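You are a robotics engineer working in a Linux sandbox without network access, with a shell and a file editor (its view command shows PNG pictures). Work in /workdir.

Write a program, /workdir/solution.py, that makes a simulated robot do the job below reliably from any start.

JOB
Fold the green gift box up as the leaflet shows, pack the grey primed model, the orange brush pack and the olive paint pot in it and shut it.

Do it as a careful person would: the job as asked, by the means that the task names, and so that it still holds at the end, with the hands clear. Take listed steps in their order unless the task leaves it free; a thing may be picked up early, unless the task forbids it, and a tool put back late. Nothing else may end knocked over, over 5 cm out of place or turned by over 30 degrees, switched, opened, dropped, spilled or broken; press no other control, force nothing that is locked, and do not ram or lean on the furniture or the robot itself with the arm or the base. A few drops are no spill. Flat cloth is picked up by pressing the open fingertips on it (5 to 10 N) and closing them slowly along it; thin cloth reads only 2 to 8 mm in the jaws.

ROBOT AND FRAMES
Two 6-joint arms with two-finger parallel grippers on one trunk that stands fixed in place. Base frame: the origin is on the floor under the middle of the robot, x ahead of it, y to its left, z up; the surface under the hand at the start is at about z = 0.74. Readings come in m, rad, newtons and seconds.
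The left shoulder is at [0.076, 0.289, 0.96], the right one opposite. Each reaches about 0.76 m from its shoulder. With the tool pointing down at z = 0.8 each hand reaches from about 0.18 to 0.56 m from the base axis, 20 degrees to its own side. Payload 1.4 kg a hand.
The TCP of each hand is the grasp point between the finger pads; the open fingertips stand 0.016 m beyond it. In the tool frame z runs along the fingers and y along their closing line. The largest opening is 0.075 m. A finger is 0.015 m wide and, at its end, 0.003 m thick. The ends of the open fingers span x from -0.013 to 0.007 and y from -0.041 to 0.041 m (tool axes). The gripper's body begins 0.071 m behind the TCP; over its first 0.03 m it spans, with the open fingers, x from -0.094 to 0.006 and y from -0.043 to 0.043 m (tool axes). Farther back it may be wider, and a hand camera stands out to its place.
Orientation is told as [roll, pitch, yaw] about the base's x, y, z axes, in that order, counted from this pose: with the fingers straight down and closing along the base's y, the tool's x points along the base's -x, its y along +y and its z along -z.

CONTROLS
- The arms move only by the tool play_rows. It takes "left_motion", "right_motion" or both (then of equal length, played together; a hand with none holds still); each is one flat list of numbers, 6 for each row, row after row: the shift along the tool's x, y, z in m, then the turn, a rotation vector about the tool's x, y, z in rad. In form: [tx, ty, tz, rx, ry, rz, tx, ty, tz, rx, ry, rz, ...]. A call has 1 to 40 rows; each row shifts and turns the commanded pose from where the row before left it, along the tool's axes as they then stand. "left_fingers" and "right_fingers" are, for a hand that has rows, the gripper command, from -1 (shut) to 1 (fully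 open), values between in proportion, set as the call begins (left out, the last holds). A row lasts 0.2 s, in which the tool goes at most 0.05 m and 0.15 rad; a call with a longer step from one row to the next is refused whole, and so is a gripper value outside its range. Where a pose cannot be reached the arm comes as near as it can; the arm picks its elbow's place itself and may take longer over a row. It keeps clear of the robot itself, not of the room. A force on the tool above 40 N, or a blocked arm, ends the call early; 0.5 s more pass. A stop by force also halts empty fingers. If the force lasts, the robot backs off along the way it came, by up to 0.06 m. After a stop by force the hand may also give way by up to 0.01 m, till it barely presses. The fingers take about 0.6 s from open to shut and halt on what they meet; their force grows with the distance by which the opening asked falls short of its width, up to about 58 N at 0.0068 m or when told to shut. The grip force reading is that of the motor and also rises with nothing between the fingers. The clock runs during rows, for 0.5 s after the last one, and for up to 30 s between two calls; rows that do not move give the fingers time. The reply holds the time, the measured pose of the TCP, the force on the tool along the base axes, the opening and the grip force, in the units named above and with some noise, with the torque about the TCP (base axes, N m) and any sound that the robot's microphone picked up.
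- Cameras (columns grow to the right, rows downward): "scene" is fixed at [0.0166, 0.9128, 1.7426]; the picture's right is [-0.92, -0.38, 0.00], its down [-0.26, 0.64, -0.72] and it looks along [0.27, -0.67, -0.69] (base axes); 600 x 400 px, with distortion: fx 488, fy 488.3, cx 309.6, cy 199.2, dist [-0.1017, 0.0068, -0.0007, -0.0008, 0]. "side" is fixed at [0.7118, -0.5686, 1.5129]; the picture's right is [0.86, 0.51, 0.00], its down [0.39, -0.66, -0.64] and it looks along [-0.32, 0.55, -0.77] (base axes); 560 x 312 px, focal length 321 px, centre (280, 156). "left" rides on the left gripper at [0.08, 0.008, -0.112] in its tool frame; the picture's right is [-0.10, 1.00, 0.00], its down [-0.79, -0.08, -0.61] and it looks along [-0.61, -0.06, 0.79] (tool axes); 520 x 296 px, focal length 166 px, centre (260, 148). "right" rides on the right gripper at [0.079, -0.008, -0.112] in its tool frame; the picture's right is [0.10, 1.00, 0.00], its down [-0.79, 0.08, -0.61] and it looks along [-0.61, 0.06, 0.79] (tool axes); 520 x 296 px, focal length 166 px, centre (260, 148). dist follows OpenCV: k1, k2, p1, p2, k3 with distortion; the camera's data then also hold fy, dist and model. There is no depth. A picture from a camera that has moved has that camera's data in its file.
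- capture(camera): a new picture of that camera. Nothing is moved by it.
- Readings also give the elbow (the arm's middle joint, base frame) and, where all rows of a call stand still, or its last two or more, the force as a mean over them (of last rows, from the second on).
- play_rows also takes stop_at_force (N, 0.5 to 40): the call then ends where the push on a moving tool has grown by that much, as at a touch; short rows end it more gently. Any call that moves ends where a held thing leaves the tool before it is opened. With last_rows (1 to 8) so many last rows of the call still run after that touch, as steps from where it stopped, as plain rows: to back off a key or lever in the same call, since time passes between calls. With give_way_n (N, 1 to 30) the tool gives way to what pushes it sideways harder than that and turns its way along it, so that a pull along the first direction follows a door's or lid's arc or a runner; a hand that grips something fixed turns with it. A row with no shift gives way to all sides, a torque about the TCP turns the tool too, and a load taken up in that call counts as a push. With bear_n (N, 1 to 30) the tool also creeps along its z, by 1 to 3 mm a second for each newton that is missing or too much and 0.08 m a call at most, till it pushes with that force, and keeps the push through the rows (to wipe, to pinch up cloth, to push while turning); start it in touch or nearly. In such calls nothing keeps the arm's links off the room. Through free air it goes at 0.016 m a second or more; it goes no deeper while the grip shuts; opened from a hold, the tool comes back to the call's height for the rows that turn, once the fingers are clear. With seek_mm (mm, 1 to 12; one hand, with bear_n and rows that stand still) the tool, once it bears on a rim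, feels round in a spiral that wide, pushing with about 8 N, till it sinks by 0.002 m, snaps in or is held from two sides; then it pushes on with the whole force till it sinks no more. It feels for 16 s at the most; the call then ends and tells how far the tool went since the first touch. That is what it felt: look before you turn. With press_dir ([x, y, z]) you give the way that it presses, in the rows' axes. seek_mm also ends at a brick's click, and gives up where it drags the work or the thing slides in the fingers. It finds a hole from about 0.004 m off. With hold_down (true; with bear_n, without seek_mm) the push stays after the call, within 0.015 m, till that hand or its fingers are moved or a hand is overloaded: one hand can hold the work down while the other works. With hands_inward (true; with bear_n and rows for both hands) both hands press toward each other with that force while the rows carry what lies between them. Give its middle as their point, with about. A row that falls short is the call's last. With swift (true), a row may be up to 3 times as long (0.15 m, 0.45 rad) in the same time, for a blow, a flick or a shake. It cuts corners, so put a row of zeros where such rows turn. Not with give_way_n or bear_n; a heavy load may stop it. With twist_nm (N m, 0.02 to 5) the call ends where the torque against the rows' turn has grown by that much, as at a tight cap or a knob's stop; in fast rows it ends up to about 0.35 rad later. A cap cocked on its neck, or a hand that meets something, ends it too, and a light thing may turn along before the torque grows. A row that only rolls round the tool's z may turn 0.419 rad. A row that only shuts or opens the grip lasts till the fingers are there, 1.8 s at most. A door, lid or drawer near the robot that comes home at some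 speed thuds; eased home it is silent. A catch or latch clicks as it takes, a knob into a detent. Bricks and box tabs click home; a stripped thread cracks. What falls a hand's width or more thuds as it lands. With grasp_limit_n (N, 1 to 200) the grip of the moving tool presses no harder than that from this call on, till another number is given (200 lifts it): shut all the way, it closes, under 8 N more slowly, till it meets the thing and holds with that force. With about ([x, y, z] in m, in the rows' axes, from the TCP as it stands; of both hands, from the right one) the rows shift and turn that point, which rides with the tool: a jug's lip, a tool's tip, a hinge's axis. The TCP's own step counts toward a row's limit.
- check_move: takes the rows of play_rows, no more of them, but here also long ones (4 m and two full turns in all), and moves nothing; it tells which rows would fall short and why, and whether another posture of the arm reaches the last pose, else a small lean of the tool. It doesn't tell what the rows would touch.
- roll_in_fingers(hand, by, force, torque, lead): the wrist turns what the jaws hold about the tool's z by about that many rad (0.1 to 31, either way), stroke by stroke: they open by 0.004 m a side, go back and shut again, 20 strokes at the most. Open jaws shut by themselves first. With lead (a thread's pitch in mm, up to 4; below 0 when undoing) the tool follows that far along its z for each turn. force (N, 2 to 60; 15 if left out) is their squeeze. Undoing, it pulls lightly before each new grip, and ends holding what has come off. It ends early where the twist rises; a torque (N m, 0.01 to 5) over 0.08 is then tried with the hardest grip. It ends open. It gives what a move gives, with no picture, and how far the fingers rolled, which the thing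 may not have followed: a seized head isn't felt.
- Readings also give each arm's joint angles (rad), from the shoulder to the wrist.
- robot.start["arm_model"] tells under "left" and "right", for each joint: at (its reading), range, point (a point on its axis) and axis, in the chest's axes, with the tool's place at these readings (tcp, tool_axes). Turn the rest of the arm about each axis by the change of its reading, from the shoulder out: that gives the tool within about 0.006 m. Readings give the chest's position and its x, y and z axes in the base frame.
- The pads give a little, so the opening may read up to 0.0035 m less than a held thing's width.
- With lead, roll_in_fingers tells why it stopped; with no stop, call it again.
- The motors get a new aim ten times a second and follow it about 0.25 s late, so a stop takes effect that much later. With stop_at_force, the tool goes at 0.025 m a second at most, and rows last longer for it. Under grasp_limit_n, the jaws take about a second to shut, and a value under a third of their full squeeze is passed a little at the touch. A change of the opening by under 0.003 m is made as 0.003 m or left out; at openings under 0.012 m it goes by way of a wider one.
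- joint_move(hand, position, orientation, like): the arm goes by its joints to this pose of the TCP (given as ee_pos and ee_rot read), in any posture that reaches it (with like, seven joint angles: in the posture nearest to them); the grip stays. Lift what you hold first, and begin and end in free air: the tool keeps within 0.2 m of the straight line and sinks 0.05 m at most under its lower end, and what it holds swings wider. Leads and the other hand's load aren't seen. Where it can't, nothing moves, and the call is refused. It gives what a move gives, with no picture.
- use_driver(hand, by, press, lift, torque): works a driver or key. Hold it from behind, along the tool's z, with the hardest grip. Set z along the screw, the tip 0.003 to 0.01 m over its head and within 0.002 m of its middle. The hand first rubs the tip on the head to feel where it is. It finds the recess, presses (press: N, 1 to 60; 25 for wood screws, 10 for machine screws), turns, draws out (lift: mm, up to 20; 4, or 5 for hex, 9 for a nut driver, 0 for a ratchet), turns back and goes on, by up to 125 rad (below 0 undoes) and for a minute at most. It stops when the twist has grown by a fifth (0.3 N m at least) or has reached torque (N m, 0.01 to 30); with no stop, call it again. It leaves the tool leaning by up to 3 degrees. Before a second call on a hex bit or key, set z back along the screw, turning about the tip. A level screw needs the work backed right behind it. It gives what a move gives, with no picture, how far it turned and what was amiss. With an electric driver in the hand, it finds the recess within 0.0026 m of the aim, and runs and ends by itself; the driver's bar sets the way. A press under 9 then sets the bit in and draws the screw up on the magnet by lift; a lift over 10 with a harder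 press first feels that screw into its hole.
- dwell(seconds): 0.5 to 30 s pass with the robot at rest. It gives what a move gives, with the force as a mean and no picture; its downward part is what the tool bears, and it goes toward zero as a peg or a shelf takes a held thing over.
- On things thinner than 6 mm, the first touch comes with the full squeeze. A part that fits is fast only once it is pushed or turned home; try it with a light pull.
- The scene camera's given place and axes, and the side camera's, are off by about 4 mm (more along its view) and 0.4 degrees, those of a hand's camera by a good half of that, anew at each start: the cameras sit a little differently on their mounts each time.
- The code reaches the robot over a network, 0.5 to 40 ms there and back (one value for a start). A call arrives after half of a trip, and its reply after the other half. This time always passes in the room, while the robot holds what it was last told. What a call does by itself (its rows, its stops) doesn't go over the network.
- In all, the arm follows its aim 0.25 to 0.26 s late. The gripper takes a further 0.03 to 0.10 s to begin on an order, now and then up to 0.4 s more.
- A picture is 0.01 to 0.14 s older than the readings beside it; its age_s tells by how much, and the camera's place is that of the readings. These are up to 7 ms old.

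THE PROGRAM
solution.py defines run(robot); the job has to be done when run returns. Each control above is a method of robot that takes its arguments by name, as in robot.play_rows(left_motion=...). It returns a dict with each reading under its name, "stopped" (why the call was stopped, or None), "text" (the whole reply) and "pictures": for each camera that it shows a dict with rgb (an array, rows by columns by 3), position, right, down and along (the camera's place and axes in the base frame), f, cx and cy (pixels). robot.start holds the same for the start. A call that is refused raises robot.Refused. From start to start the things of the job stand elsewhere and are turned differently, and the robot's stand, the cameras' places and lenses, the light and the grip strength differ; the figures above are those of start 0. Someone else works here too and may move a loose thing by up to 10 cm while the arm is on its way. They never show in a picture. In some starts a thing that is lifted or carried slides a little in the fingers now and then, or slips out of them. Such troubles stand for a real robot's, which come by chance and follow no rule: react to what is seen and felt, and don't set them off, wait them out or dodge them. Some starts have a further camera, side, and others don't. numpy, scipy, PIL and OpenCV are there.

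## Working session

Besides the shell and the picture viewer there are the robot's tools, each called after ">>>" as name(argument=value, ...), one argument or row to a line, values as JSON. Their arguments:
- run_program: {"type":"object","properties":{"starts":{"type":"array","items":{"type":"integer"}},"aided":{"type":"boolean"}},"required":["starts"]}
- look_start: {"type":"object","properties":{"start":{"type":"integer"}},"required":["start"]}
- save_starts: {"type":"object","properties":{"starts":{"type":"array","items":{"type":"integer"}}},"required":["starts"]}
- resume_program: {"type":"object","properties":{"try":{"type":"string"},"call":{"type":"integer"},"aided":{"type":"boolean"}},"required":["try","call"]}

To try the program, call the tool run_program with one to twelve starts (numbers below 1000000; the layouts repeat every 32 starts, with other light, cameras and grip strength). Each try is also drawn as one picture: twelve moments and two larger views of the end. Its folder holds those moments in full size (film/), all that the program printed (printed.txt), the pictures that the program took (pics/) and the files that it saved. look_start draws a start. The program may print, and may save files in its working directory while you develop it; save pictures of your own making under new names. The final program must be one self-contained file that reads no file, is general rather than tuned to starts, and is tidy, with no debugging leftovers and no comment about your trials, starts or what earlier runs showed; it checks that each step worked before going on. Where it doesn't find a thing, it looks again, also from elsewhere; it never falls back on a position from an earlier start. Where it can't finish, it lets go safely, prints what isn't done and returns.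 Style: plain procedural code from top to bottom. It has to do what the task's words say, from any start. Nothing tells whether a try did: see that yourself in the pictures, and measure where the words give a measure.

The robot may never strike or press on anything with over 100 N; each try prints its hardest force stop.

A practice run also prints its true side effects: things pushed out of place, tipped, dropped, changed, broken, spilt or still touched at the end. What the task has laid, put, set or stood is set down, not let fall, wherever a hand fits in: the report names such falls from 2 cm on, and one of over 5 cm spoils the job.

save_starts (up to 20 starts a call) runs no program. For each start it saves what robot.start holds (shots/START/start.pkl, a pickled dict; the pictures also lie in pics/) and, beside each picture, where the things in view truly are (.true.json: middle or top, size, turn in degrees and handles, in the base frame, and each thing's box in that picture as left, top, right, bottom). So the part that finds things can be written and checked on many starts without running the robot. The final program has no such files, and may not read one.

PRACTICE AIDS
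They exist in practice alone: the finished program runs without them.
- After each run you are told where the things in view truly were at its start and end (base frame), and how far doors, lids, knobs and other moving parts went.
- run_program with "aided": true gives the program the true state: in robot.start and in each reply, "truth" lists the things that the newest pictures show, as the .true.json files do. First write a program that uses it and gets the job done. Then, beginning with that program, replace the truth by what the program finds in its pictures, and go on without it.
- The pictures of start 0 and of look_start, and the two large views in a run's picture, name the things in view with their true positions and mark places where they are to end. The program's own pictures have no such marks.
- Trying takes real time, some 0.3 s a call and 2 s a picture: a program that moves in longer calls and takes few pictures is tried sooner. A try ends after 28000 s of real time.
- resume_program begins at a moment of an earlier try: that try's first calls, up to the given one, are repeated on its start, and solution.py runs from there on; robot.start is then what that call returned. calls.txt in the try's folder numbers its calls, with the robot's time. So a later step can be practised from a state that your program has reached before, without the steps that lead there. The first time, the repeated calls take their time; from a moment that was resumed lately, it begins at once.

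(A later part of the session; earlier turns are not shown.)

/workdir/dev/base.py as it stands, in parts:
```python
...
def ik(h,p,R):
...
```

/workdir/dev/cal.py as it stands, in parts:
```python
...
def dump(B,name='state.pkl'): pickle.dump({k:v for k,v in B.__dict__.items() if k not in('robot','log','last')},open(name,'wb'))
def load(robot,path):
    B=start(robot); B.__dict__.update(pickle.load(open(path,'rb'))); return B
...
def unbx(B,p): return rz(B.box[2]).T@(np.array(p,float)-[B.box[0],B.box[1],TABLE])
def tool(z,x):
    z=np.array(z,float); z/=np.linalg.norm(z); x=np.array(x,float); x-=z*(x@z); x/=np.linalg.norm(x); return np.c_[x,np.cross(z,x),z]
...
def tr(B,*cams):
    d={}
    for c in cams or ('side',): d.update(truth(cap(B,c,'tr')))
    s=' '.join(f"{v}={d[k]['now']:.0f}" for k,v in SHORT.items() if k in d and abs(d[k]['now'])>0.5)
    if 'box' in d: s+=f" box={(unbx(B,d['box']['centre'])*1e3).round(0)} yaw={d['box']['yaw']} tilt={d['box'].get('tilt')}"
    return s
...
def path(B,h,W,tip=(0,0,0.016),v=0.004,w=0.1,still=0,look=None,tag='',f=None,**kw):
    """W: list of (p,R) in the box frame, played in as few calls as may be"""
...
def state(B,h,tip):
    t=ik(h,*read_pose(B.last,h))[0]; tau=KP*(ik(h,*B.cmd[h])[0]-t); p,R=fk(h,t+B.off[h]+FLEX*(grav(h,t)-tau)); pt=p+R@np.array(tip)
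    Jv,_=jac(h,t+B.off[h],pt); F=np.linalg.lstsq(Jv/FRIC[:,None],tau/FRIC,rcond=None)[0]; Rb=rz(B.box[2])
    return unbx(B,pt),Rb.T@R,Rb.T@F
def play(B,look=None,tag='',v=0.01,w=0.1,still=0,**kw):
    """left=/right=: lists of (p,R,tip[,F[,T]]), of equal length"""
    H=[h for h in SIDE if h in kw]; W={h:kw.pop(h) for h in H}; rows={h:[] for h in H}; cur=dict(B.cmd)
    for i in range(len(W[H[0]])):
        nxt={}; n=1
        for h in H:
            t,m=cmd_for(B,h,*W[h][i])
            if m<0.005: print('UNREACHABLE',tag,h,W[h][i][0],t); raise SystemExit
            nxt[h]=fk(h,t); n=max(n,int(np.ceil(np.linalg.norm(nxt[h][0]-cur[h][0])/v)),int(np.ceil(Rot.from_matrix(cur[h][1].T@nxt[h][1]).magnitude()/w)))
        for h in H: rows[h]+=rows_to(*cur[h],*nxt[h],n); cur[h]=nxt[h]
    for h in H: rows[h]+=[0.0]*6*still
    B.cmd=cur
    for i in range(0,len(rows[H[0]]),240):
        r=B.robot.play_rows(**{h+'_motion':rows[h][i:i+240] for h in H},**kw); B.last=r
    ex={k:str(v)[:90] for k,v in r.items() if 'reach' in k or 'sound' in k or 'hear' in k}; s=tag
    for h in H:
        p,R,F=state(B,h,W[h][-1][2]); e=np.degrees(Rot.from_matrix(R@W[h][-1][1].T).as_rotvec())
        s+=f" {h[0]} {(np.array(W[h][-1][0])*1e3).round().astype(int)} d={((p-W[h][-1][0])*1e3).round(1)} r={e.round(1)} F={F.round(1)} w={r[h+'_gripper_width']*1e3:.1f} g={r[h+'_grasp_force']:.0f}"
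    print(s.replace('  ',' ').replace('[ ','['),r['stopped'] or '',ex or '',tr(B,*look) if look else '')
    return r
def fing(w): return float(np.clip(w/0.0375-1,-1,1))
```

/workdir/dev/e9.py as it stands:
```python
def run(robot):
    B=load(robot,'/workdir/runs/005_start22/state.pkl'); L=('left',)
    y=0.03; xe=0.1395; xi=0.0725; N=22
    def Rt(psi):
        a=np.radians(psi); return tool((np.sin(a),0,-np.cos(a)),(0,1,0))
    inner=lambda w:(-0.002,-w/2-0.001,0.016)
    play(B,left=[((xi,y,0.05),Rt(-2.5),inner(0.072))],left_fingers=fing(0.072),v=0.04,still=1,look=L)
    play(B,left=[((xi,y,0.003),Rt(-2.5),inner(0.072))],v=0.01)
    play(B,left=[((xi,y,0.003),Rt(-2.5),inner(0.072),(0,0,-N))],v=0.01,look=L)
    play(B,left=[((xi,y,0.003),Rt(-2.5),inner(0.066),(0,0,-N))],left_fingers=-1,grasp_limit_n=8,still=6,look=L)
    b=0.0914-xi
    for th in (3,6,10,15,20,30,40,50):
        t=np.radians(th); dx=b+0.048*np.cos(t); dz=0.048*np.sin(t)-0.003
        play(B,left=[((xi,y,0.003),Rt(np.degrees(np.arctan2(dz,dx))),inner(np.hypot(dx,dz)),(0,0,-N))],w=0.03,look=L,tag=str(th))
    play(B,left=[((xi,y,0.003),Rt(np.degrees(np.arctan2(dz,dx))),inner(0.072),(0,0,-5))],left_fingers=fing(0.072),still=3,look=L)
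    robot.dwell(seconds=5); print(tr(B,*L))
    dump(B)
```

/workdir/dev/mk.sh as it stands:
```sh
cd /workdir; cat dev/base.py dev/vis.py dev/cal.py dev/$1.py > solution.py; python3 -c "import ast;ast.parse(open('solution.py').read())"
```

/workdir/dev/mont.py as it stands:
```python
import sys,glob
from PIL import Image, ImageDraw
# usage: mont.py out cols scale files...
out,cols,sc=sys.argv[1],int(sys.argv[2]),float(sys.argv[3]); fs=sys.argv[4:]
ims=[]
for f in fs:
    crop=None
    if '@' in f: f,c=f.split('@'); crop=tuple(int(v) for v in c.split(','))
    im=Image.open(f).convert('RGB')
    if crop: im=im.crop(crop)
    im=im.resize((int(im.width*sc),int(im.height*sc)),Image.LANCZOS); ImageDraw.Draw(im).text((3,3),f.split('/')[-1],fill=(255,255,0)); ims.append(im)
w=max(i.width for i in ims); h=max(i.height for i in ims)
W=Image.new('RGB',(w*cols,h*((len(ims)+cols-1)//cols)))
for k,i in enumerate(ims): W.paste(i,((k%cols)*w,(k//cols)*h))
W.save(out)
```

>>> resume_program(
  try="005_start22",
  call=24,
  aided=true,
)

```text
start 22: the program ran to its end; ended at 61 s after 27 calls; force stops 0; side effects: gift is still touched; picture: runs/015_start22/film.png
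truly, at the start (base frame, m): green gift box middle [0.38, 0.076, 0.741], turned 2.0 degrees; grey primed model middle [0.477, -0.145, 0.757], turned -62.0 degrees; green gift box inside top [0.38, 0.078, 0.743], turned 2.0 degrees; orange brush pack middle [0.321, -0.212, 0.75], turned 0.0 degrees; olive paint pot middle [0.309, -0.15, 0.756], turned -64.0 degrees; green gift box left side middle [0.264, 0.073, 0.741], turned to 0.0 degrees (shut 90.0, open 0.0); green gift box left back ear middle [0.261, 0.173, 0.741], turned to 0.0 degrees (shut 90.0, open 0.0); green gift box back wall middle [0.377, 0.177, 0.741], turned to -0.0 degrees (shut 90.0, open 0.0); green gift box inner wall middle [0.384, -0.081, 0.741], turned to -0.0 degrees (shut 90.0, open 0.0); green gift box wall top middle [0.383, -0.053, 0.741], turned to -0.0 degrees (shut 90.0, open 0.0); green gift box left front ear middle [0.267, -0.03, 0.741], turned to -0.0 degrees (shut 90.0, open 0.0); green gift box front wall middle [0.383, -0.025, 0.741], turned to -0.0 degrees (shut 90.0, open 0.0); green gift box left lid wing middle [0.268, 0.273, 0.741], turned to 0.0 degrees (shut 90.0, open 0.0); green gift box lid middle [0.374, 0.273, 0.741], turned to 0.0 degrees (shut 90.0, open 0.0); green gift box right side middle [0.496, 0.079, 0.741], turned to 0.0 degrees (shut 90.0, open 0.0); green gift box right back ear middle [0.493, 0.18, 0.741], turned to 0.0 degrees (shut 90.0, open 0.0)
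truly, at the end (base frame, m): green gift box middle [0.385, 0.076, 0.741], turned 2.0 degrees; grey primed model middle [0.477, -0.145, 0.757], turned -62.0 degrees; green gift box inside top [0.385, 0.078, 0.743], turned 2.0 degrees; orange brush pack middle [0.321, -0.212, 0.75], turned 0.0 degrees; olive paint pot middle [0.309, -0.15, 0.756], turned -64.0 degrees; green gift box right side middle [0.501, 0.079, 0.742], turned to 0.0 degrees (shut 90.0, open 0.0); green gift box right back ear middle [0.498, 0.18, 0.742], turned to 0.0 degrees (shut 90.0, open 0.0); green gift box back wall middle [0.382, 0.177, 0.741], turned to 0.0 degrees (shut 90.0, open 0.0); green gift box right front ear middle [0.504, -0.023, 0.742], turned to -0.0 degrees (shut 90.0, open 0.0); green gift box front wall middle [0.388, -0.025, 0.742], turned to 0.0 degrees (shut 90.0, open 0.0); green gift box right lid wing middle [0.484, 0.279, 0.742], turned to 0.0 degrees (shut 90.0, open 0.0); green gift box wall top middle [0.389, -0.053, 0.742], turned to -0.0 degrees (shut 90.0, open 0.0); green gift box lid middle [0.379, 0.273, 0.741], turned to -0.0 degrees (shut 90.0, open 0.0); green gift box inner wall middle [0.39, -0.081, 0.742], turned to -0.0 degrees (shut 90.0, open 0.0); green gift box left side middle [0.269, 0.072, 0.742], turned to 0.0 degrees (shut 90.0, open 0.0); green gift box left back ear middle [0.266, 0.173, 0.742], turned to 0.0 degrees (shut 90.0, open 0.0)
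truly, parts that move: green gift box left side turns from 90 (shut) to 0 (open) degrees: 0 at the start, 0 to 0 on the way, 0 at the end; green gift box left back ear turns from 90 (shut) to 0 (open) degrees: 0 at the start, 0 to 0 on the way, 0 at the end; green gift box back wall turns from 90 (shut) to 0 (open) degrees: -0 at the start, -0 to -0 on the way, 0 at the end; green gift box inner wall turns from 90 (shut) to 0 (open) degrees: -0 at the start, -0 to -0 on the way, -0 at the end; green gift box wall top turns from 90 (shut) to 0 (open) degrees: -0 at the start, -0 to -0 on the way, -0 at the end; green gift box left front ear turns from 90 (shut) to 0 (open) degrees: -0 at the start, -0 to -0 on the way, 0 at the end; green gift box front wall turns from 90 (shut) to 0 (open) degrees: -0 at the start, -0 to -0 on the way, 0 at the end; green gift box left lid wing turns from 90 (shut) to 0 (open) degrees: 0 at the start, 0 to 0 on the way, 0 at the end
 l [72 30 50] d=[-0.5 -0.7 2.4] r=[-0.2 -0.4 0.4] F=[-0.3 0.4 -0.5] w=72.1 g=0    box=[-2. 12.  1.] yaw=2.0 tilt=0
 l [72 30 3] d=[0. -1.2 2.8] r=[-0. -0.1 0.4] F=[0.2 0.1 -1. ] w=72.1 g=0   
 l [72 30 3] d=[-1.  0.9 1.4] r=[0. 0. 0.4] F=[-0.1  0.1 -22.3] w=72.1 g=0    box=[-2. 12.  1.] yaw=2.0 tilt=0
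 l [72 30 3] d=[0.7 -0.1 1.5] r=[0.1 -0.1 0.1] F=[0.1 -0. -22.5] w=68.3 g=7    box=[-2. 12.  1.] yaw=2.0 tilt=0
3 l [72 30 3] d=[0. -0.4 1.7] r=[0.1 0.2 0.1] F=[0.3 -0. -22.7] w=68.3 g=7   RS=3 box=[-2. 12.  1.] yaw=2.0 tilt=0
6 l [72 30 3] d=[-0.1 -1.  1.8] r=[-0.5 -0.1 0.1] F=[0.  0.2 -22.4] w=68.3 g=6   RS=6 box=[-2. 12.  1.] yaw=2.0 tilt=0
10 l [72 30 3] d=[0.1 -0.9 1.8] r=[-0.6 0.5 0.1] F=[0.4  0.1 -22.6] w=68.0 g=5   RS=9 box=[-2. 12.  1.] yaw=2.0 tilt=0
15 l [72 30 3] d=[-6.4 -0.2 0.3] r=[0.3 0.9 0. ] F=[0.2  0.2 -22.6] w=51.0 g=0    box=[-1. 12.  1.] yaw=2.0 tilt=0
20 l [72 30 3] d=[-15.9  0.6 -1.5] r=[0.3 2.7 0.2] F=[0.6  0.6 -22.8] w=25.9 g=0    box=[ 1. 12.  1.] yaw=2.0 tilt=0
30 l [72 30 3] d=[-22.2  0.8 -5.8] r=[0.4 3.9 0.3] F=[1.1  0.9 -22.9] w=3.5 g=0    box=[ 3. 12.  1.] yaw=2.0 tilt=0
40 l [72 30 3] d=[-20.8  0.8 -9.8] r=[0.6 4.1 0.1] F=[1.4  0.8 -22.4] w=0.0 g=38    box=[ 4. 12.  1.] yaw=2.0 tilt=0
50 l [72 30 3] d=[-18.8  2. -13.2] r=[0.2 3.8 0. ] F=[0.7  0.8 -21. ] w=0.0 g=38    box=[ 4. 12.  1.] yaw=2.0 tilt=0
 l [72 30 3] d=[4.5 -0.8 1. ] r=[-0.2 -1.5 0.4] F=[-1.6 -0.2 -4.5] w=71.8 g=0    box=[ 3. 12.  1.] yaw=2.0 tilt=0
 box=[ 3. 12.  1.] yaw=2.0 tilt=0
```

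```bash
cd /workdir; sed -i 's/N=22/N=30/; s/grasp_limit_n=8/grasp_limit_n=20/; s/for th in (3,6,10,15,20,30,40,50)/for th in (5,10,15,20,25,30,40,50)/; s/y,0.003)/y,0.0045)/g' dev/e9.py; sh dev/mk.sh e9
```

```text
(no output)
```

>>> resume_program(
  try="005_start22",
  call=24,
  aided=true,
)

```text
start 22: the program ran to its end; ended at 66 s after 27 calls; force stops 0; side effects: none; picture: runs/016_start22/film.png
truly, at the start (base frame, m): green gift box middle [0.38, 0.076, 0.741], turned 2.0 degrees; grey primed model middle [0.477, -0.145, 0.757], turned -62.0 degrees; green gift box inside top [0.38, 0.078, 0.743], turned 2.0 degrees; orange brush pack middle [0.321, -0.212, 0.75], turned 0.0 degrees; olive paint pot middle [0.309, -0.15, 0.756], turned -64.0 degrees; green gift box left side middle [0.264, 0.073, 0.741], turned to 0.0 degrees (shut 90.0, open 0.0); green gift box left back ear middle [0.261, 0.173, 0.741], turned to 0.0 degrees (shut 90.0, open 0.0); green gift box back wall middle [0.377, 0.177, 0.741], turned to -0.0 degrees (shut 90.0, open 0.0); green gift box inner wall middle [0.384, -0.081, 0.741], turned to -0.0 degrees (shut 90.0, open 0.0); green gift box wall top middle [0.383, -0.053, 0.741], turned to -0.0 degrees (shut 90.0, open 0.0); green gift box left front ear middle [0.267, -0.03, 0.741], turned to -0.0 degrees (shut 90.0, open 0.0); green gift box front wall middle [0.383, -0.025, 0.741], turned to -0.0 degrees (shut 90.0, open 0.0); green gift box left lid wing middle [0.268, 0.273, 0.741], turned to 0.0 degrees (shut 90.0, open 0.0); green gift box lid middle [0.374, 0.273, 0.741], turned to 0.0 degrees (shut 90.0, open 0.0); green gift box right side middle [0.496, 0.079, 0.741], turned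 to 0.0 degrees (shut 90.0, open 0.0); green gift box right back ear middle [0.493, 0.18, 0.741], turned to 0.0 degrees (shut 90.0, open 0.0)
truly, at the end (base frame, m): green gift box middle [0.374, 0.077, 0.742], turned 1.0 degrees; grey primed model middle [0.477, -0.145, 0.757], turned -62.0 degrees; green gift box inside top [0.374, 0.079, 0.743], turned 1.0 degrees; orange brush pack middle [0.321, -0.212, 0.75], turned 0.0 degrees; olive paint pot middle [0.309, -0.15, 0.756], turned -64.0 degrees; green gift box right side middle [0.49, 0.079, 0.746], turned to 10.5 degrees (shut 90.0, open 0.0); green gift box right back ear middle [0.488, 0.18, 0.746], turned to 0.0 degrees (shut 90.0, open 0.0); green gift box right front ear middle [0.491, -0.023, 0.746], turned to -0.0 degrees (shut 90.0, open 0.0); green gift box back wall middle [0.372, 0.178, 0.742], turned to -0.0 degrees (shut 90.0, open 0.0); green gift box front wall middle [0.376, -0.024, 0.742], turned to 0.0 degrees (shut 90.0, open 0.0); green gift box right lid wing middle [0.476, 0.279, 0.742], turned to 0.0 degrees (shut 90.0, open 0.0); green gift box wall top middle [0.376, -0.052, 0.742], turned to 0.0 degrees (shut 90.0, open 0.0); gift box leaflet middle [0.778, 0.123, 0.873], turned -93.0 degrees; green gift box inner wall middle [0.376, -0.079, 0.742], turned to 0.0 degrees (shut 90.0, open 0.0); green gift box lid middle [0.371, 0.274, 0.741], turned to 0.0 degrees (shut 90.0, open 0.0); green gift box left side middle [0.258, 0.075, 0.742], turned to 0.0 degrees (shut 90.0, open 0.0)
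truly, parts that move: green gift box left side turns from 90 (shut) to 0 (open) degrees: 0 at the start, 0 to 0 on the way, 0 at the end; green gift box left back ear turns from 90 (shut) to 0 (open) degrees: 0 at the start, 0 to 0 on the way, 0 at the end; green gift box back wall turns from 90 (shut) to 0 (open) degrees: -0 at the start, -0 to -0 on the way, -0 at the end; green gift box inner wall turns from 90 (shut) to 0 (open) degrees: -0 at the start, -0 to -0 on the way, 0 at the end; green gift box wall top turns from 90 (shut) to 0 (open) degrees: -0 at the start, -0 to -0 on the way, 0 at the end; green gift box left front ear turns from 90 (shut) to 0 (open) degrees: -0 at the start, -0 to 0.1 on the way, 0.1 at the end; green gift box front wall turns from 90 (shut) to 0 (open) degrees: -0 at the start, -0 to -0 on the way, 0 at the end; green gift box left lid wing turns from 90 (shut) to 0 (open) degrees: 0 at the start, 0 to 0 on the way, 0 at the end
 l [72 30 50] d=[-0.5 -0.7 2.4] r=[-0.2 -0.4 0.4] F=[-0.3 0.4 -0.5] w=72.1 g=0    box=[-2. 12.  1.] yaw=2.0 tilt=0
 l [72 30 4] d=[1.2 -0.4 3.3] r=[-0.1 -0.3 0.4] F=[-0.  0.1 -1. ] w=72.1 g=0   
 l [72 30 4] d=[-1.7 1.3 0.9] r=[0.1 0.2 0.2] F=[-0.1  0.1 -30.2] w=72.1 g=0    box=[-2. 12.  1.] yaw=2.0 tilt=0
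 l [72 30 4] d=[-1.1 1.4 0.3] r=[0.1 0.2 0.2] F=[-0.1  0. -30. ] w=68.3 g=16    box=[-2. 12.  1.] yaw=2.0 tilt=0
5 l [72 30 4] d=[-1.1 2.4 -0.2] r=[0.1 0.4 0.3] F=[-0.  -0. -29.9] w=68.0 g=17   RS=5 box=[-2. 12.  1.] yaw=2.0 tilt=0
10 l [72 30 4] d=[-2.2 0.4 -0.6] r=[-0.2 0.6 0.1] F=[0.1  0.1 -29.9] w=67.8 g=16   RS=10 box=[-2. 12.  1.] yaw=2.0 tilt=0
15 l [72 30 4] d=[-2.6 1.1 -2.8] r=[-0.3 0.9 0.2] F=[-0.  0. -29.2] w=67.5 g=18   RS=14 box=[-2. 12.  1.] yaw=2.0 tilt=0
20 l [72 30 4] d=[-2.2 1.4 -3.7] r=[-0.  0.5 0.1] F=[-0.3 -0. -28.8] w=67.0 g=16   RS=20 box=[-2. 12.  1.] yaw=2.0 tilt=0
25 l [72 30 4] d=[-2.  1.7 -3.4] r=[-0.3 0.4 0.1] F=[-0.5  0. -28.7] w=66.2 g=17   RS=25 box=[-2. 12.  1.] yaw=2.0 tilt=0
30 l [72 30 4] d=[1.5 1.5 -4.2] r=[-0.2 -0.2 0.2] F=[-0.9 -0.2 -27.9] w=60.2 g=10   RS=28 box=[-2. 12.  1.] yaw=2.0 tilt=0
40 l [72 30 4] d=[27.  0.3 4.1] r=[-0.2 -5.9 0.9] F=[-4.2 -1.7 -25.5] w=40.0 g=0 stopped in row 3 (left hand): the arm was blocked (hand on something outside); the commanded pose is now the measured one  RS=12 box=[-2. 12.  2.] yaw=2.0 tilt=0
50 l [72 30 4] d=[16.4 4.3 -4.9] r=[-0.3 -1.7 0.2] F=[-6.  -1.7 -21.6] w=11.9 g=0   RS=11 box=[-1. 13.  1.] yaw=2.0 tilt=0
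 l [72 30 4] d=[68.7 -24.  96.6] r=[-3.5 -22.3 -0.7] F=[2.4 -1.3 -24.1] w=72.1 g=0   RS=10 box=[-8. 13.  2.] yaw=1.0 tilt=0
RS=10 box=[-8. 13.  2.] yaw=1.0 tilt=0
```

```bash
cd /workdir; python3 - <<'E'
import re
s=open('dev/cal.py').read()
s=s.replace("""        r=B.robot.play_rows(**{h+'_motion':rows[h][i:i+240] for h in H},**kw); B.last=r
    ex={k:str(v)[:90]""","""        r=B.robot.play_rows(**{h+'_motion':rows[h][i:i+240] for h in H},**kw); B.last=r
        if r['stopped'] or any('reach' in k for k in r):
            print(r['text'][:400])
            if getattr(B,'strict',True): raise SystemExit
    ex={k:str(v)[:90]""")
s=s.replace("""    if 'box' in d: s+=f" box={(unbx(B,d['box']['centre'])*1e3).round(0)} yaw={d['box']['yaw']} tilt={d['box'].get('tilt')}\"""","""    if 'box' in d:
        c=np.r_[unbx(B,d['box']['centre'])*1e3,d['box']['yaw'],d['box'].get('tilt')].round()
        if np.abs(c-getattr(B,'shown',0)).max()>1.5: s+=f" box={c}"; B.shown=c""")
open('dev/cal.py','w').write(s)
E
cat > dev/e9.py <<'E'
def run(robot):
    B=load(robot,'/workdir/runs/005_start22/state.pkl'); L=('left',)
    y=0.03; xi=0.0725; N=25; z=0.004
    def Rt(psi):
        a=np.radians(psi); return tool((np.sin(a),0,-np.cos(a)),(0,1,0))
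    inner=lambda w:(-0.002,-w/2-0.001,0.016)
    P=lambda psi,w,n=N,x=xi:((x,y,z),Rt(psi),inner(w),(0,0,-n))
    play(B,left=[((xi,y,0.05),Rt(-2.5),inner(0.072))],left_fingers=fing(0.072),v=0.04,still=1,look=L)
    play(B,left=[P(-2.5,0.072,0),P(-2.5,0.072)],v=0.01)
    play(B,left=[P(-2.5,0.068)],left_fingers=-1,grasp_limit_n=14,still=5)
    b=0.0914-xi
    for th in (10,20,30,40,50,60):
        t=np.radians(th); dx=b+0.048*np.cos(t); dz=0.048*np.sin(t)-0.003; psi=np.degrees(np.arctan2(dz,dx))
        play(B,left=[P(psi,np.hypot(dx,dz))],w=0.04,look=L,tag=str(th))
    play(B,left=[P(psi,0.074,15)],left_fingers=fing(0.074),still=3,look=L)
    play(B,left=[P(0,0.074,15)],look=L)
    play(B,left=[P(0,0.06)],left_fingers=fing(0.055),look=L)
    for w in (0.045,0.035,0.025): play(B,left=[P(0,w)],left_fingers=fing(w),still=1,look=L)
    play(B,left=[P(0,0.055)],left_fingers=fing(0.055),still=1,look=L)
    dump(B)
E
sh dev/mk.sh e9
```

```text
(no output)
```

>>> resume_program(
  try="005_start22",
  call=24,
  aided=true,
)

```text
start 22: the program ran to its end; ended at 61 s after 30 calls; force stops 0; side effects: gift is still touched; gift right side is still touched; picture: runs/017_start22/film.png
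truly, at the start (base frame, m): green gift box middle [0.38, 0.076, 0.741], turned 2.0 degrees; grey primed model middle [0.477, -0.145, 0.757], turned -62.0 degrees; green gift box inside top [0.38, 0.078, 0.743], turned 2.0 degrees; orange brush pack middle [0.321, -0.212, 0.75], turned 0.0 degrees; olive paint pot middle [0.309, -0.15, 0.756], turned -64.0 degrees; green gift box left side middle [0.264, 0.073, 0.741], turned to 0.0 degrees (shut 90.0, open 0.0); green gift box left back ear middle [0.261, 0.173, 0.741], turned to 0.0 degrees (shut 90.0, open 0.0); green gift box back wall middle [0.377, 0.177, 0.741], turned to -0.0 degrees (shut 90.0, open 0.0); green gift box inner wall middle [0.384, -0.081, 0.741], turned to -0.0 degrees (shut 90.0, open 0.0); green gift box wall top middle [0.383, -0.053, 0.741], turned to -0.0 degrees (shut 90.0, open 0.0); green gift box left front ear middle [0.267, -0.03, 0.741], turned to -0.0 degrees (shut 90.0, open 0.0); green gift box front wall middle [0.383, -0.025, 0.741], turned to -0.0 degrees (shut 90.0, open 0.0); green gift box left lid wing middle [0.268, 0.273, 0.741], turned to 0.0 degrees (shut 90.0, open 0.0); green gift box lid middle [0.374, 0.273, 0.741], turned to 0.0 degrees (shut 90.0, open 0.0); green gift box right side middle [0.496, 0.079, 0.741], turned to 0.0 degrees (shut 90.0, open 0.0); green gift box right back ear middle [0.493, 0.18, 0.741], turned to 0.0 degrees (shut 90.0, open 0.0)
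truly, at the end (base frame, m): green gift box middle [0.383, 0.075, 0.741], turned 2.0 degrees; grey primed model middle [0.477, -0.145, 0.757], turned -62.0 degrees; green gift box inside top [0.383, 0.077, 0.743], turned 2.0 degrees; orange brush pack middle [0.321, -0.212, 0.75], turned 0.0 degrees; olive paint pot middle [0.309, -0.15, 0.756], turned -64.0 degrees; green gift box right side middle [0.498, 0.079, 0.748], turned to 15.1 degrees (shut 90.0, open 0.0); green gift box right back ear middle [0.495, 0.179, 0.748], turned to 0.0 degrees (shut 90.0, open 0.0); green gift box back wall middle [0.38, 0.177, 0.742], turned to 0.0 degrees (shut 90.0, open 0.0); green gift box right front ear middle [0.501, -0.024, 0.748], turned to -0.0 degrees (shut 90.0, open 0.0); green gift box front wall middle [0.386, -0.026, 0.742], turned to 0.0 degrees (shut 90.0, open 0.0); green gift box right lid wing middle [0.482, 0.279, 0.742], turned to 0.0 degrees (shut 90.0, open 0.0); green gift box wall top middle [0.386, -0.054, 0.742], turned to -0.0 degrees (shut 90.0, open 0.0); green gift box lid middle [0.377, 0.273, 0.742], turned to -0.0 degrees (shut 90.0, open 0.0); green gift box inner wall middle [0.387, -0.081, 0.742], turned to -0.0 degrees (shut 90.0, open 0.0); green gift box left side middle [0.266, 0.072, 0.742], turned to 0.0 degrees (shut 90.0, open 0.0); green gift box left back ear middle [0.264, 0.173, 0.742], turned to 0.0 degrees (shut 90.0, open 0.0)
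truly, parts that move: green gift box left side turns from 90 (shut) to 0 (open) degrees: 0 at the start, 0 to 0 on the way, 0 at the end; green gift box left back ear turns from 90 (shut) to 0 (open) degrees: 0 at the start, 0 to 0 on the way, 0 at the end; green gift box back wall turns from 90 (shut) to 0 (open) degrees: -0 at the start, -0 to -0 on the way, 0 at the end; green gift box inner wall turns from 90 (shut) to 0 (open) degrees: -0 at the start, -0 to -0 on the way, -0 at the end; green gift box wall top turns from 90 (shut) to 0 (open) degrees: -0 at the start, -0 to -0 on the way, -0 at the end; green gift box left front ear turns from 90 (shut) to 0 (open) degrees: -0 at the start, -0 to 0.1 on the way, 0.1 at the end; green gift box front wall turns from 90 (shut) to 0 (open) degrees: -0 at the start, -0 to -0 on the way, 0 at the end; green gift box left lid wing turns from 90 (shut) to 0 (open) degrees: 0 at the start, 0 to 0 on the way, 0 at the end
 l [72 30 50] d=[-0.5 -0.7 2.4] r=[-0.2 -0.4 0.4] F=[-0.3 0.4 -0.5] w=72.1 g=0    box=[-2. 12.  1.  2.  0.]
 l [72 30 4] d=[-1.4 0.7 0.7] r=[0.5 0.1 0.3] F=[0.  -0. -25.3] w=71.8 g=0   
 l [72 30 4] d=[-0.4 0.7 0.8] r=[0.3 -0.  0.1] F=[0.  -0.1 -25.3] w=68.6 g=15   
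10 l [72 30 4] d=[0.1 -0.2 1.1] r=[-0.4 0.2 0.1] F=[0.2  0.1 -25.3] w=68.3 g=12   RS=10
20 l [72 30 4] d=[-0.7 0.7 0.3] r=[-0.1 0.2 0.1] F=[0.1  0. -25.1] w=67.2 g=16   RS=20
30 l [72 30 4] d=[0.5 0.7 1.1] r=[-0.  0.4 0.2] F=[0.5 -0.1 -25.4] w=66.2 g=9   RS=30
40 l [72 30 4] d=[1.2 2.5 -1.4] r=[-0.2 0.4 0.3] F=[-0.3 -0.2 -23.7] w=52.4 g=0   RS=14
50 l [72 30 4] d=[-4.9 0.9 -5.8] r=[0.1 0.8 0.2] F=[-0.6  0.2 -23.8] w=32.1 g=0   RS=14
60 l [72 30 4] d=[-12.6  2.7 -15. ] r=[0.  2.9 -0.3] F=[-1.5  0.6 -21.6] w=1.6 g=0   RS=14 box=[-0. 12.  1.  2.  0.]
 l [72 30 4] d=[8.3 -1.1 1.9] r=[-0.5 -1.9 0.5] F=[-2.8 -0.5 -13.3] w=72.9 g=0   RS=14
 l [72 30 4] d=[8.6 -0. -1. ] r=[0.4 -2.4 -0.7] F=[-1.  -0.4 -14.4] w=73.7 g=0   RS=14
 l [72 30 4] d=[9.5 -0.6 1.1] r=[0.1 -2. -0.6] F=[-0.2 -0.4 -25. ] w=60.8 g=12   RS=14
 l [72 30 4] d=[15.4 -1.5 0.8] r=[-0.5 -3.1 -0.7] F=[-0.5 -0.5 -24.3] w=60.8 g=12   RS=16
 l [72 30 4] d=[20.1 -1.2 0.9] r=[-0.8 -4. -0.8] F=[-0.8 -0.6 -23.8] w=60.5 g=11   RS=17
 l [72 30 4] d=[25.1 -1.4 1.4] r=[-0.4 -5.2 -0.8] F=[-1.1 -0.9 -23.6] w=60.5 g=10   RS=18
 l [72 30 4] d=[12.4 -0.2 0.9] r=[0.5 -2.9 -0.4] F=[-0.4 -0.6 -24.9] w=60.8 g=12   RS=15
```

```bash
cd /workdir; cat > dev/e9.py <<'E'
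def run(robot):
    B=load(robot,'/workdir/runs/005_start22/state.pkl'); L=('left',)
    y=0.03; xi=0.0725; N=25; z=0.0045
    def Rt(psi):
        a=np.radians(psi); return tool((np.sin(a),0,-np.cos(a)),(0,1,0))
    inner=lambda w:(-0.002,-w/2-0.001,0.016)
    P=lambda psi,w,n=N,x=xi:((x,y,z),Rt(psi),inner(w),(0,0,-n))
    W=lambda:B.last['left_gripper_width']
    play(B,left=[((xi,y,0.05),Rt(-2.5),inner(0.072))],left_fingers=fing(0.072),v=0.04,still=1,look=L)
    play(B,left=[P(-2.5,0.072,0),P(-2.5,0.072)],v=0.01)
    for top,w0,w1 in ((19,0.068,0.066),(30,0.068,0.062),(20,0.06,0.04)):
        play(B,left=[P(-2.5,w0)],left_fingers=-1,grasp_limit_n=14,still=4,look=L)
        play(B,left=[P(a,w) for a,w in zip(np.linspace(-2.5,top,5)[1:],np.linspace(W(),w1,5)[1:])],w=0.08,look=L,tag='tilt')
        if top==20: break
        play(B,left=[P(top,0.074,15)],left_fingers=fing(0.074),still=2,look=L)
        play(B,left=[P(-2.5,0.074)])
    play(B,left=[P(20,W())],still=3,look=L)
    dump(B)
    play(B,left=[P(20,0.06,15)],left_fingers=fing(0.06),still=2,look=L)
    robot.dwell(seconds=10); print(tr(B,*L))
E
sh dev/mk.sh e9
```

```text
(no output)
```

>>> resume_program(
  try="005_start22",
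  call=24,
  aided=true,
)

```text
start 22: the program ran to its end; ended at 76 s after 27 calls; force stops 0; side effects: gift is still touched; picture: runs/018_start22/film.png
truly, at the start (base frame, m): green gift box middle [0.38, 0.076, 0.741], turned 2.0 degrees; grey primed model middle [0.477, -0.145, 0.757], turned -62.0 degrees; green gift box inside top [0.38, 0.078, 0.743], turned 2.0 degrees; orange brush pack middle [0.321, -0.212, 0.75], turned 0.0 degrees; olive paint pot middle [0.309, -0.15, 0.756], turned -64.0 degrees; green gift box left side middle [0.264, 0.073, 0.741], turned to 0.0 degrees (shut 90.0, open 0.0); green gift box left back ear middle [0.261, 0.173, 0.741], turned to 0.0 degrees (shut 90.0, open 0.0); green gift box back wall middle [0.377, 0.177, 0.741], turned to -0.0 degrees (shut 90.0, open 0.0); green gift box inner wall middle [0.384, -0.081, 0.741], turned to -0.0 degrees (shut 90.0, open 0.0); green gift box wall top middle [0.383, -0.053, 0.741], turned to -0.0 degrees (shut 90.0, open 0.0); green gift box left front ear middle [0.267, -0.03, 0.741], turned to -0.0 degrees (shut 90.0, open 0.0); green gift box front wall middle [0.383, -0.025, 0.741], turned to -0.0 degrees (shut 90.0, open 0.0); green gift box left lid wing middle [0.268, 0.273, 0.741], turned to 0.0 degrees (shut 90.0, open 0.0); green gift box lid middle [0.374, 0.273, 0.741], turned to 0.0 degrees (shut 90.0, open 0.0); green gift box right side middle [0.496, 0.079, 0.741], turned to 0.0 degrees (shut 90.0, open 0.0); green gift box right back ear middle [0.493, 0.18, 0.741], turned to 0.0 degrees (shut 90.0, open 0.0)
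truly, at the end (base frame, m): green gift box middle [0.376, 0.075, 0.741], turned 2.0 degrees; grey primed model middle [0.477, -0.145, 0.757], turned -62.0 degrees; green gift box inside top [0.376, 0.076, 0.743], turned 2.0 degrees; orange brush pack middle [0.321, -0.212, 0.75], turned 0.0 degrees; olive paint pot middle [0.309, -0.15, 0.756], turned -64.0 degrees; green gift box right side middle [0.491, 0.078, 0.75], turned to 21.2 degrees (shut 90.0, open 0.0); green gift box right back ear middle [0.488, 0.179, 0.75], turned to 0.0 degrees (shut 90.0, open 0.0); green gift box right front ear middle [0.494, -0.024, 0.75], turned to -0.0 degrees (shut 90.0, open 0.0); green gift box back wall middle [0.373, 0.176, 0.742], turned to 0.0 degrees (shut 90.0, open 0.0); green gift box right lid wing middle [0.476, 0.278, 0.742], turned to 0.0 degrees (shut 90.0, open 0.0); green gift box front wall middle [0.38, -0.026, 0.742], turned to 0.0 degrees (shut 90.0, open 0.0); green gift box wall top middle [0.381, -0.054, 0.742], turned to -0.0 degrees (shut 90.0, open 0.0); green gift box lid middle [0.37, 0.272, 0.742], turned to -0.0 degrees (shut 90.0, open 0.0); green gift box inner wall middle [0.381, -0.082, 0.742], turned to -0.0 degrees (shut 90.0, open 0.0); green gift box left side middle [0.26, 0.071, 0.742], turned to 0.0 degrees (shut 90.0, open 0.0); green gift box left back ear middle [0.257, 0.172, 0.742], turned to 0.0 degrees (shut 90.0, open 0.0)
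truly, parts that move: green gift box left side turns from 90 (shut) to 0 (open) degrees: 0 at the start, 0 to 0 on the way, 0 at the end; green gift box left back ear turns from 90 (shut) to 0 (open) degrees: 0 at the start, 0 to 0 on the way, 0 at the end; green gift box back wall turns from 90 (shut) to 0 (open) degrees: -0 at the start, -0 to -0 on the way, 0 at the end; green gift box inner wall turns from 90 (shut) to 0 (open) degrees: -0 at the start, -0 to -0 on the way, -0 at the end; green gift box wall top turns from 90 (shut) to 0 (open) degrees: -0 at the start, -0 to -0 on the way, -0 at the end; green gift box left front ear turns from 90 (shut) to 0 (open) degrees: -0 at the start, -0 to -0 on the way, -0 at the end; green gift box front wall turns from 90 (shut) to 0 (open) degrees: -0 at the start, -0 to -0 on the way, 0 at the end; green gift box left lid wing turns from 90 (shut) to 0 (open) degrees: 0 at the start, 0 to 0 on the way, 0 at the end
 l [72 30 50] d=[0.1 -0.2 4.1] r=[-0.1 -0.5 0.3] F=[-0.3 0.2 -1.1] w=72.1 g=0    box=[-2. 12.  1.  2.  0.]
 l [72 30 4] d=[-0.8 0.9 0.4] r=[0.6 0.3 0.6] F=[0.3 -0.2 -25.4] w=71.3 g=0   
 l [72 30 4] d=[0.2 0.9 0.3] r=[0.5 -0.1 0.5] F=[0.1 -0.1 -25.2] w=68.3 g=15   
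tilt l [72 30 4] d=[-0.2 0.2 -0.1] r=[-0.4 0.1 0.4] F=[0.1  0.1 -24.9] w=65.9 g=10   RS=30
 l [72 30 4] d=[0.4 -0.9 -0.3] r=[-0.1 -0.3 0.4] F=[-0.1  0. -14.9] w=73.4 g=0   RS=8
 l [72 30 4] d=[0.1 1.4 0.2] r=[0.6 -0.3 -0.5] F=[-0.2 -0.2 -25. ] w=74.0 g=1   
 l [72 30 4] d=[0.1 0.7 0.4] r=[0.5 -0. -0.4] F=[0.1 -0.2 -25.2] w=67.8 g=11   RS=9
tilt l [72 30 4] d=[7.  0.1 -1.5] r=[-0.4 -1.1 0.1] F=[-1.9 -0.5 -22.2] w=50.5 g=6   RS=47 box=[-4. 11.  1.  1.  0.]
 l [72 30 4] d=[11.3 -1.5 0.3] r=[-0.6 -2.9 0.5] F=[-3.2 -0.4 -12.4] w=72.9 g=0   RS=21
 l [72 30 4] d=[11.7 0.1 0.4] r=[0.6 -2.7 -0.9] F=[-0.4 -0.6 -25. ] w=73.4 g=0   
 l [72 30 4] d=[7.9 -0.1 0.3] r=[0.1 -1.7 -0.3] F=[-0.2 -0.3 -24.9] w=51.0 g=10   RS=21
tilt l [72 30 4] d=[18.2 -1.2 1.5] r=[-0.8 -3.2 -0.1] F=[-2.2 -0.8 -21.8] w=43.5 g=14   RS=46
 l [72 30 4] d=[16.4 -1.1 0.6] r=[-0.7 -2.8 0. ] F=[-1.9 -0.8 -21.9] w=43.5 g=14   RS=45
 l [72 30 4] d=[17.1 -2.4 -0.2] r=[-0.6 -4.1 0.3] F=[-3.2 -0.5 -12. ] w=59.9 g=0   RS=21
RS=21 box=[-6. 11.  1.  2.  0.]
```

```bash
cd /workdir; cat > tmp/reach.py <<'E'
import sys; sys.path.insert(0,'dev')
from base import *
def tool(z,x):
    z=np.array(z,float); z/=np.linalg.norm(z); x=np.array(x,float); x-=z*(x@z); x/=np.linalg.norm(x); return np.c_[x,np.cross(z,x),z]
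print('max tilt; cols: azimuth of the pointing direction relative to radial (0=outward,180=toward robot)')
az=[0,45,60,75,90,105,120,135,150,180]
print('    ',az)
for r in (0.2,0.25,0.3,0.35,0.4,0.45,0.5,0.55):
    row=[]
    for a in np.radians(az):
        best=(0,0)
        for sg in (1,-1):
            ok=[]
            for psi in range(0,91,2):
                d=np.array([np.cos(a),np.sin(a),0]); R=tool(d*np.sin(np.radians(psi))-[0,0,np.cos(np.radians(psi))],sg*np.cross([0,0,1],d))
                p=np.array([0.06+r,0.3,0.745])-R[:,2]*0.016
                if ik('left',p,R)[1]>0.06: ok.append(psi)
            if ok and ok[-1]-ok[0]>best[1]-best[0]: best=(ok[0],ok[-1])
        row.append('%d-%d'%best)
    print(r,' '.join('%6s'%s for s in row))
E
python3 tmp/reach.py
```

```text
max tilt; cols: azimuth of the pointing direction relative to radial (0=outward,180=toward robot)
     [0, 45, 60, 75, 90, 105, 120, 135, 150, 180]
0.2   0-20   0-90   0-90   0-86   0-80   0-74   0-68   0-62   0-62   0-58
0.25   0-32   0-84   0-88   0-84   0-76   0-68   0-60   0-54   0-54   0-48
0.3   0-48   0-84   0-88   0-82   0-72   0-62   0-52   0-46   0-46   0-40
0.35   0-54   0-82   0-84   0-80   0-68   0-54   0-44   0-36   0-38   0-32
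0.4   0-60   0-84   0-84   0-78   0-60   0-44   0-32   0-26   0-30   0-24
0.45   0-64   0-86   0-88   0-76   0-44   0-24   0-16   0-14   4-22   0-16
0.5   0-70   2-88   6-90  18-50    0-0    0-0    0-0    0-0   6-12    0-6
0.55   6-78  20-90  38-90    0-0    0-0    0-0    0-0    0-0    0-0    0-0
```

```bash
cd /workdir; cat > dev/e9.py <<'E'
def run(robot):
    B=load(robot,'/workdir/runs/005_start22/state.pkl'); L=('left',)
    y=0.03; xi=0.0725; N=28; z=0.0045
    def Rt(psi):
        a=np.radians(psi); return tool((np.sin(a),0,-np.cos(a)),(0,1,0))
    inner=lambda w:(-0.002,-w/2-0.001,0.016)
    P=lambda psi,w,n=N,x=xi:((x,y,z),Rt(psi),inner(w),(0,0,-n))
    W=lambda:B.last['left_gripper_width']
    play(B,left=[((xi,y,0.05),Rt(-2.5),inner(0.072))],left_fingers=fing(0.072),v=0.04,still=1,look=L)
    play(B,left=[P(-2.5,0.072,0),P(-2.5,0.072)],v=0.01)
    for top,w0,w1,H in ((19,0.068,0.066,13),(45,0.068,0.056,9),(45,0.058,0.04,9)):
        play(B,left=[P(-2.5,w0)],left_fingers=-1,grasp_limit_n=H,still=4,look=L)
        ws=np.linspace(W(),w1,7)[1:]; an=np.linspace(-2.5,top,7)[1:]
        for k in (0,3): play(B,left=[P(a,w) for a,w in zip(an[k:k+3],ws[k:k+3])],w=0.08,look=L,tag='tilt')
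        if w1==0.04: break
        play(B,left=[P(top,0.074,15)],left_fingers=fing(0.074),still=2,look=L)
        play(B,left=[P(20,0.074),P(-2.5,0.074)])
    dump(B)
    play(B,left=[P(45,0.004,15,0.087)],left_fingers=-1,grasp_limit_n=40,still=3,look=L)
    play(B,left=[P(45,0.06,15,0.087)],left_fingers=fing(0.06),still=2,look=L)
    robot.dwell(seconds=10); print(tr(B,*L))
    dump(B,'s2.pkl')
E
sh dev/mk.sh e9
```

```text
(no output)
```

>>> resume_program(
  try="005_start22",
  call=24,
  aided=true,
)

```text
start 22: the program ran to its end; ended at 59 s after 17 calls; force stops 0; side effects: none; picture: runs/019_start22/film.png
truly, at the start (base frame, m): green gift box middle [0.38, 0.076, 0.741], turned 2.0 degrees; grey primed model middle [0.477, -0.145, 0.757], turned -62.0 degrees; green gift box inside top [0.38, 0.078, 0.743], turned 2.0 degrees; orange brush pack middle [0.321, -0.212, 0.75], turned 0.0 degrees; olive paint pot middle [0.309, -0.15, 0.756], turned -64.0 degrees; green gift box left side middle [0.264, 0.073, 0.741], turned to 0.0 degrees (shut 90.0, open 0.0); green gift box left back ear middle [0.261, 0.173, 0.741], turned to 0.0 degrees (shut 90.0, open 0.0); green gift box back wall middle [0.377, 0.177, 0.741], turned to -0.0 degrees (shut 90.0, open 0.0); green gift box inner wall middle [0.384, -0.081, 0.741], turned to -0.0 degrees (shut 90.0, open 0.0); green gift box wall top middle [0.383, -0.053, 0.741], turned to -0.0 degrees (shut 90.0, open 0.0); green gift box left front ear middle [0.267, -0.03, 0.741], turned to -0.0 degrees (shut 90.0, open 0.0); green gift box front wall middle [0.383, -0.025, 0.741], turned to -0.0 degrees (shut 90.0, open 0.0); green gift box left lid wing middle [0.268, 0.273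, 0.741], turned to 0.0 degrees (shut 90.0, open 0.0); green gift box lid middle [0.374, 0.273, 0.741], turned to 0.0 degrees (shut 90.0, open 0.0); green gift box right side middle [0.496, 0.079, 0.741], turned to 0.0 degrees (shut 90.0, open 0.0); green gift box right back ear middle [0.493, 0.18, 0.741], turned to 0.0 degrees (shut 90.0, open 0.0)
truly, at the end (base frame, m): green gift box middle [0.374, 0.076, 0.742], turned 2.0 degrees; grey primed model middle [0.477, -0.145, 0.757], turned -62.0 degrees; green gift box inside top [0.374, 0.078, 0.743], turned 2.0 degrees; orange brush pack middle [0.321, -0.212, 0.75], turned 0.0 degrees; olive paint pot middle [0.309, -0.15, 0.756], turned -64.0 degrees; green gift box right side middle [0.487, 0.08, 0.754], turned to 30.9 degrees (shut 90.0, open 0.0); green gift box right back ear middle [0.484, 0.181, 0.754], turned to 0.0 degrees (shut 90.0, open 0.0); green gift box back wall middle [0.371, 0.178, 0.742], turned to -0.0 degrees (shut 90.0, open 0.0); green gift box right front ear middle [0.49, -0.023, 0.754], turned to -0.0 degrees (shut 90.0, open 0.0); green gift box front wall middle [0.378, -0.025, 0.742], turned to 0.0 degrees (shut 90.0, open 0.0); green gift box right lid wing middle [0.474, 0.28, 0.742], turned to 0.0 degrees (shut 90.0, open 0.0); green gift box lid middle [0.368, 0.274, 0.741], turned to 0.0 degrees (shut 90.0, open 0.0); green gift box wall top middle [0.378, -0.053, 0.742], turned to 0.0 degrees (shut 90.0, open 0.0); green gift box left side middle [0.258, 0.073, 0.742], turned to 0.0 degrees (shut 90.0, open 0.0); green gift box inner wall middle [0.379, -0.08, 0.742], turned to 0.0 degrees (shut 90.0, open 0.0); green gift box left back ear middle [0.255, 0.174, 0.742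], turned to 0.0 degrees (shut 90.0, open 0.0)
truly, parts that move: green gift box left side turns from 90 (shut) to 0 (open) degrees: 0 at the start, 0 to 0 on the way, 0 at the end; green gift box left back ear turns from 90 (shut) to 0 (open) degrees: 0 at the start, 0 to 0 on the way, 0 at the end; green gift box back wall turns from 90 (shut) to 0 (open) degrees: -0 at the start, -0 to -0 on the way, -0 at the end; green gift box inner wall turns from 90 (shut) to 0 (open) degrees: -0 at the start, -0 to -0 on the way, 0 at the end; green gift box wall top turns from 90 (shut) to 0 (open) degrees: -0 at the start, -0 to -0 on the way, 0 at the end; green gift box left front ear turns from 90 (shut) to 0 (open) degrees: -0 at the start, -0 to -0 on the way, 0 at the end; green gift box front wall turns from 90 (shut) to 0 (open) degrees: -0 at the start, -0 to -0 on the way, 0 at the end; green gift box left lid wing turns from 90 (shut) to 0 (open) degrees: 0 at the start, 0 to 0 on the way, 0 at the end
 l [72 30 50] d=[0.1 -0.2 4.1] r=[-0.1 -0.5 0.3] F=[-0.3 0.2 -1.1] w=72.1 g=0    box=[-2. 12.  1.  2.  0.]
 l [72 30 4] d=[-1.7 0.7 0.7] r=[0.5 0.1 0.3] F=[-0.  0. -28.3] w=71.8 g=0   
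 l [72 30 4] d=[-0.6 1.  0.7] r=[0.4 0.1 0.1] F=[0.  -0.1 -28.2] w=68.6 g=15   
tilt l [72 30 4] d=[-1.7 0.6 -0.2] r=[-0.1 0.7 0.2] F=[0.2  0. -28.1] w=67.8 g=11   RS=14
tilt l [72 30 4] d=[-1.2 1.4 -2.2] r=[0.1 0.9 0.2] F=[0.1 -0.1 -27.4] w=66.2 g=10   RS=29
 l [72 30 4] d=[0.3 -0.1 -0.6] r=[-0. -0.3 0.3] F=[-0.2  0. -14.7] w=73.7 g=0   RS=8
 l [72 30 4] d=[-0.6 1.8 0.7] r=[1.  0. -0.4] F=[0.  -0.2 -28.3] w=74.2 g=0   
 l [72 30 4] d=[0.4 1.2 0.5] r=[0.5 -0.1 -0.4] F=[-0.  -0.2 -28.2] w=68.3 g=6   RS=8 box=[-0. 12.  1.  2.  0.]
tilt l [72 30 4] d=[0.6 1.7 -1.5] r=[0.1 0.2 -0.4] F=[-0.3 -0.2 -27. ] w=64.0 g=9   RS=42
time: 58.9
left_ee_pos: [0.4695, 0.12, 0.7653]
left_ee_rot: [0.74, 0.035, -1.555]
left_contact_force: [0.4, -0.6, 0.5]
left_wrist_torque: [0.02, -0.08, 0.02]
left_gripper_width: 0.047
left_grasp_force: 0.0
left_joint angles: [0.656, 0.726, 0.0, 2.072, -0.262, 2.026, -1.058]
left_elbow: [0.2149, 0.1811, 1.1581]
right_ee_pos: [0.282, -0.2773, 0.9213]
right_ee_rot: [0.003, -0.002, 0.011]
right_contac
```

```bash
cd /workdir; sed -i "s/print(r\['text'\]\[:400\])/print('STOP',r['stopped'],{k:v for k,v in r.items() if 'reach' in k})/" dev/cal.py; tail -n 12 runs/019_start22/printed.txt | cut -c1-300; tail -3 runs/019_start22/calls.txt; ls runs/019_start22/pics | tail -4;  python3 dev/mont.py tmp/a.png 2 2 $(ls runs/019_start22/pics/*left.png | tail -4)
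```

```text
time: 58.9
left_ee_pos: [0.4695, 0.12, 0.7653]
left_ee_rot: [0.74, 0.035, -1.555]
left_contact_force: [0.4, -0.6, 0.5]
left_wrist_torque: [0.02, -0.08, 0.02]
left_gripper_width: 0.047
left_grasp_force: 0.0
left_joint angles: [0.656, 0.726, 0.0, 2.072, -0.262, 2.026, -1.058]
left_elbow: [0.2149, 0.1811, 1.1581]
right_ee_pos: [0.282, -0.2773, 0.9213]
right_ee_rot: [0.003, -0.002, 0.011]
right_contac
39 56.3 s play_rows
40 56.3 s capture
41 58.9 s play_rows
049_left.json
049_left.png
051_left.json
051_left.png
```

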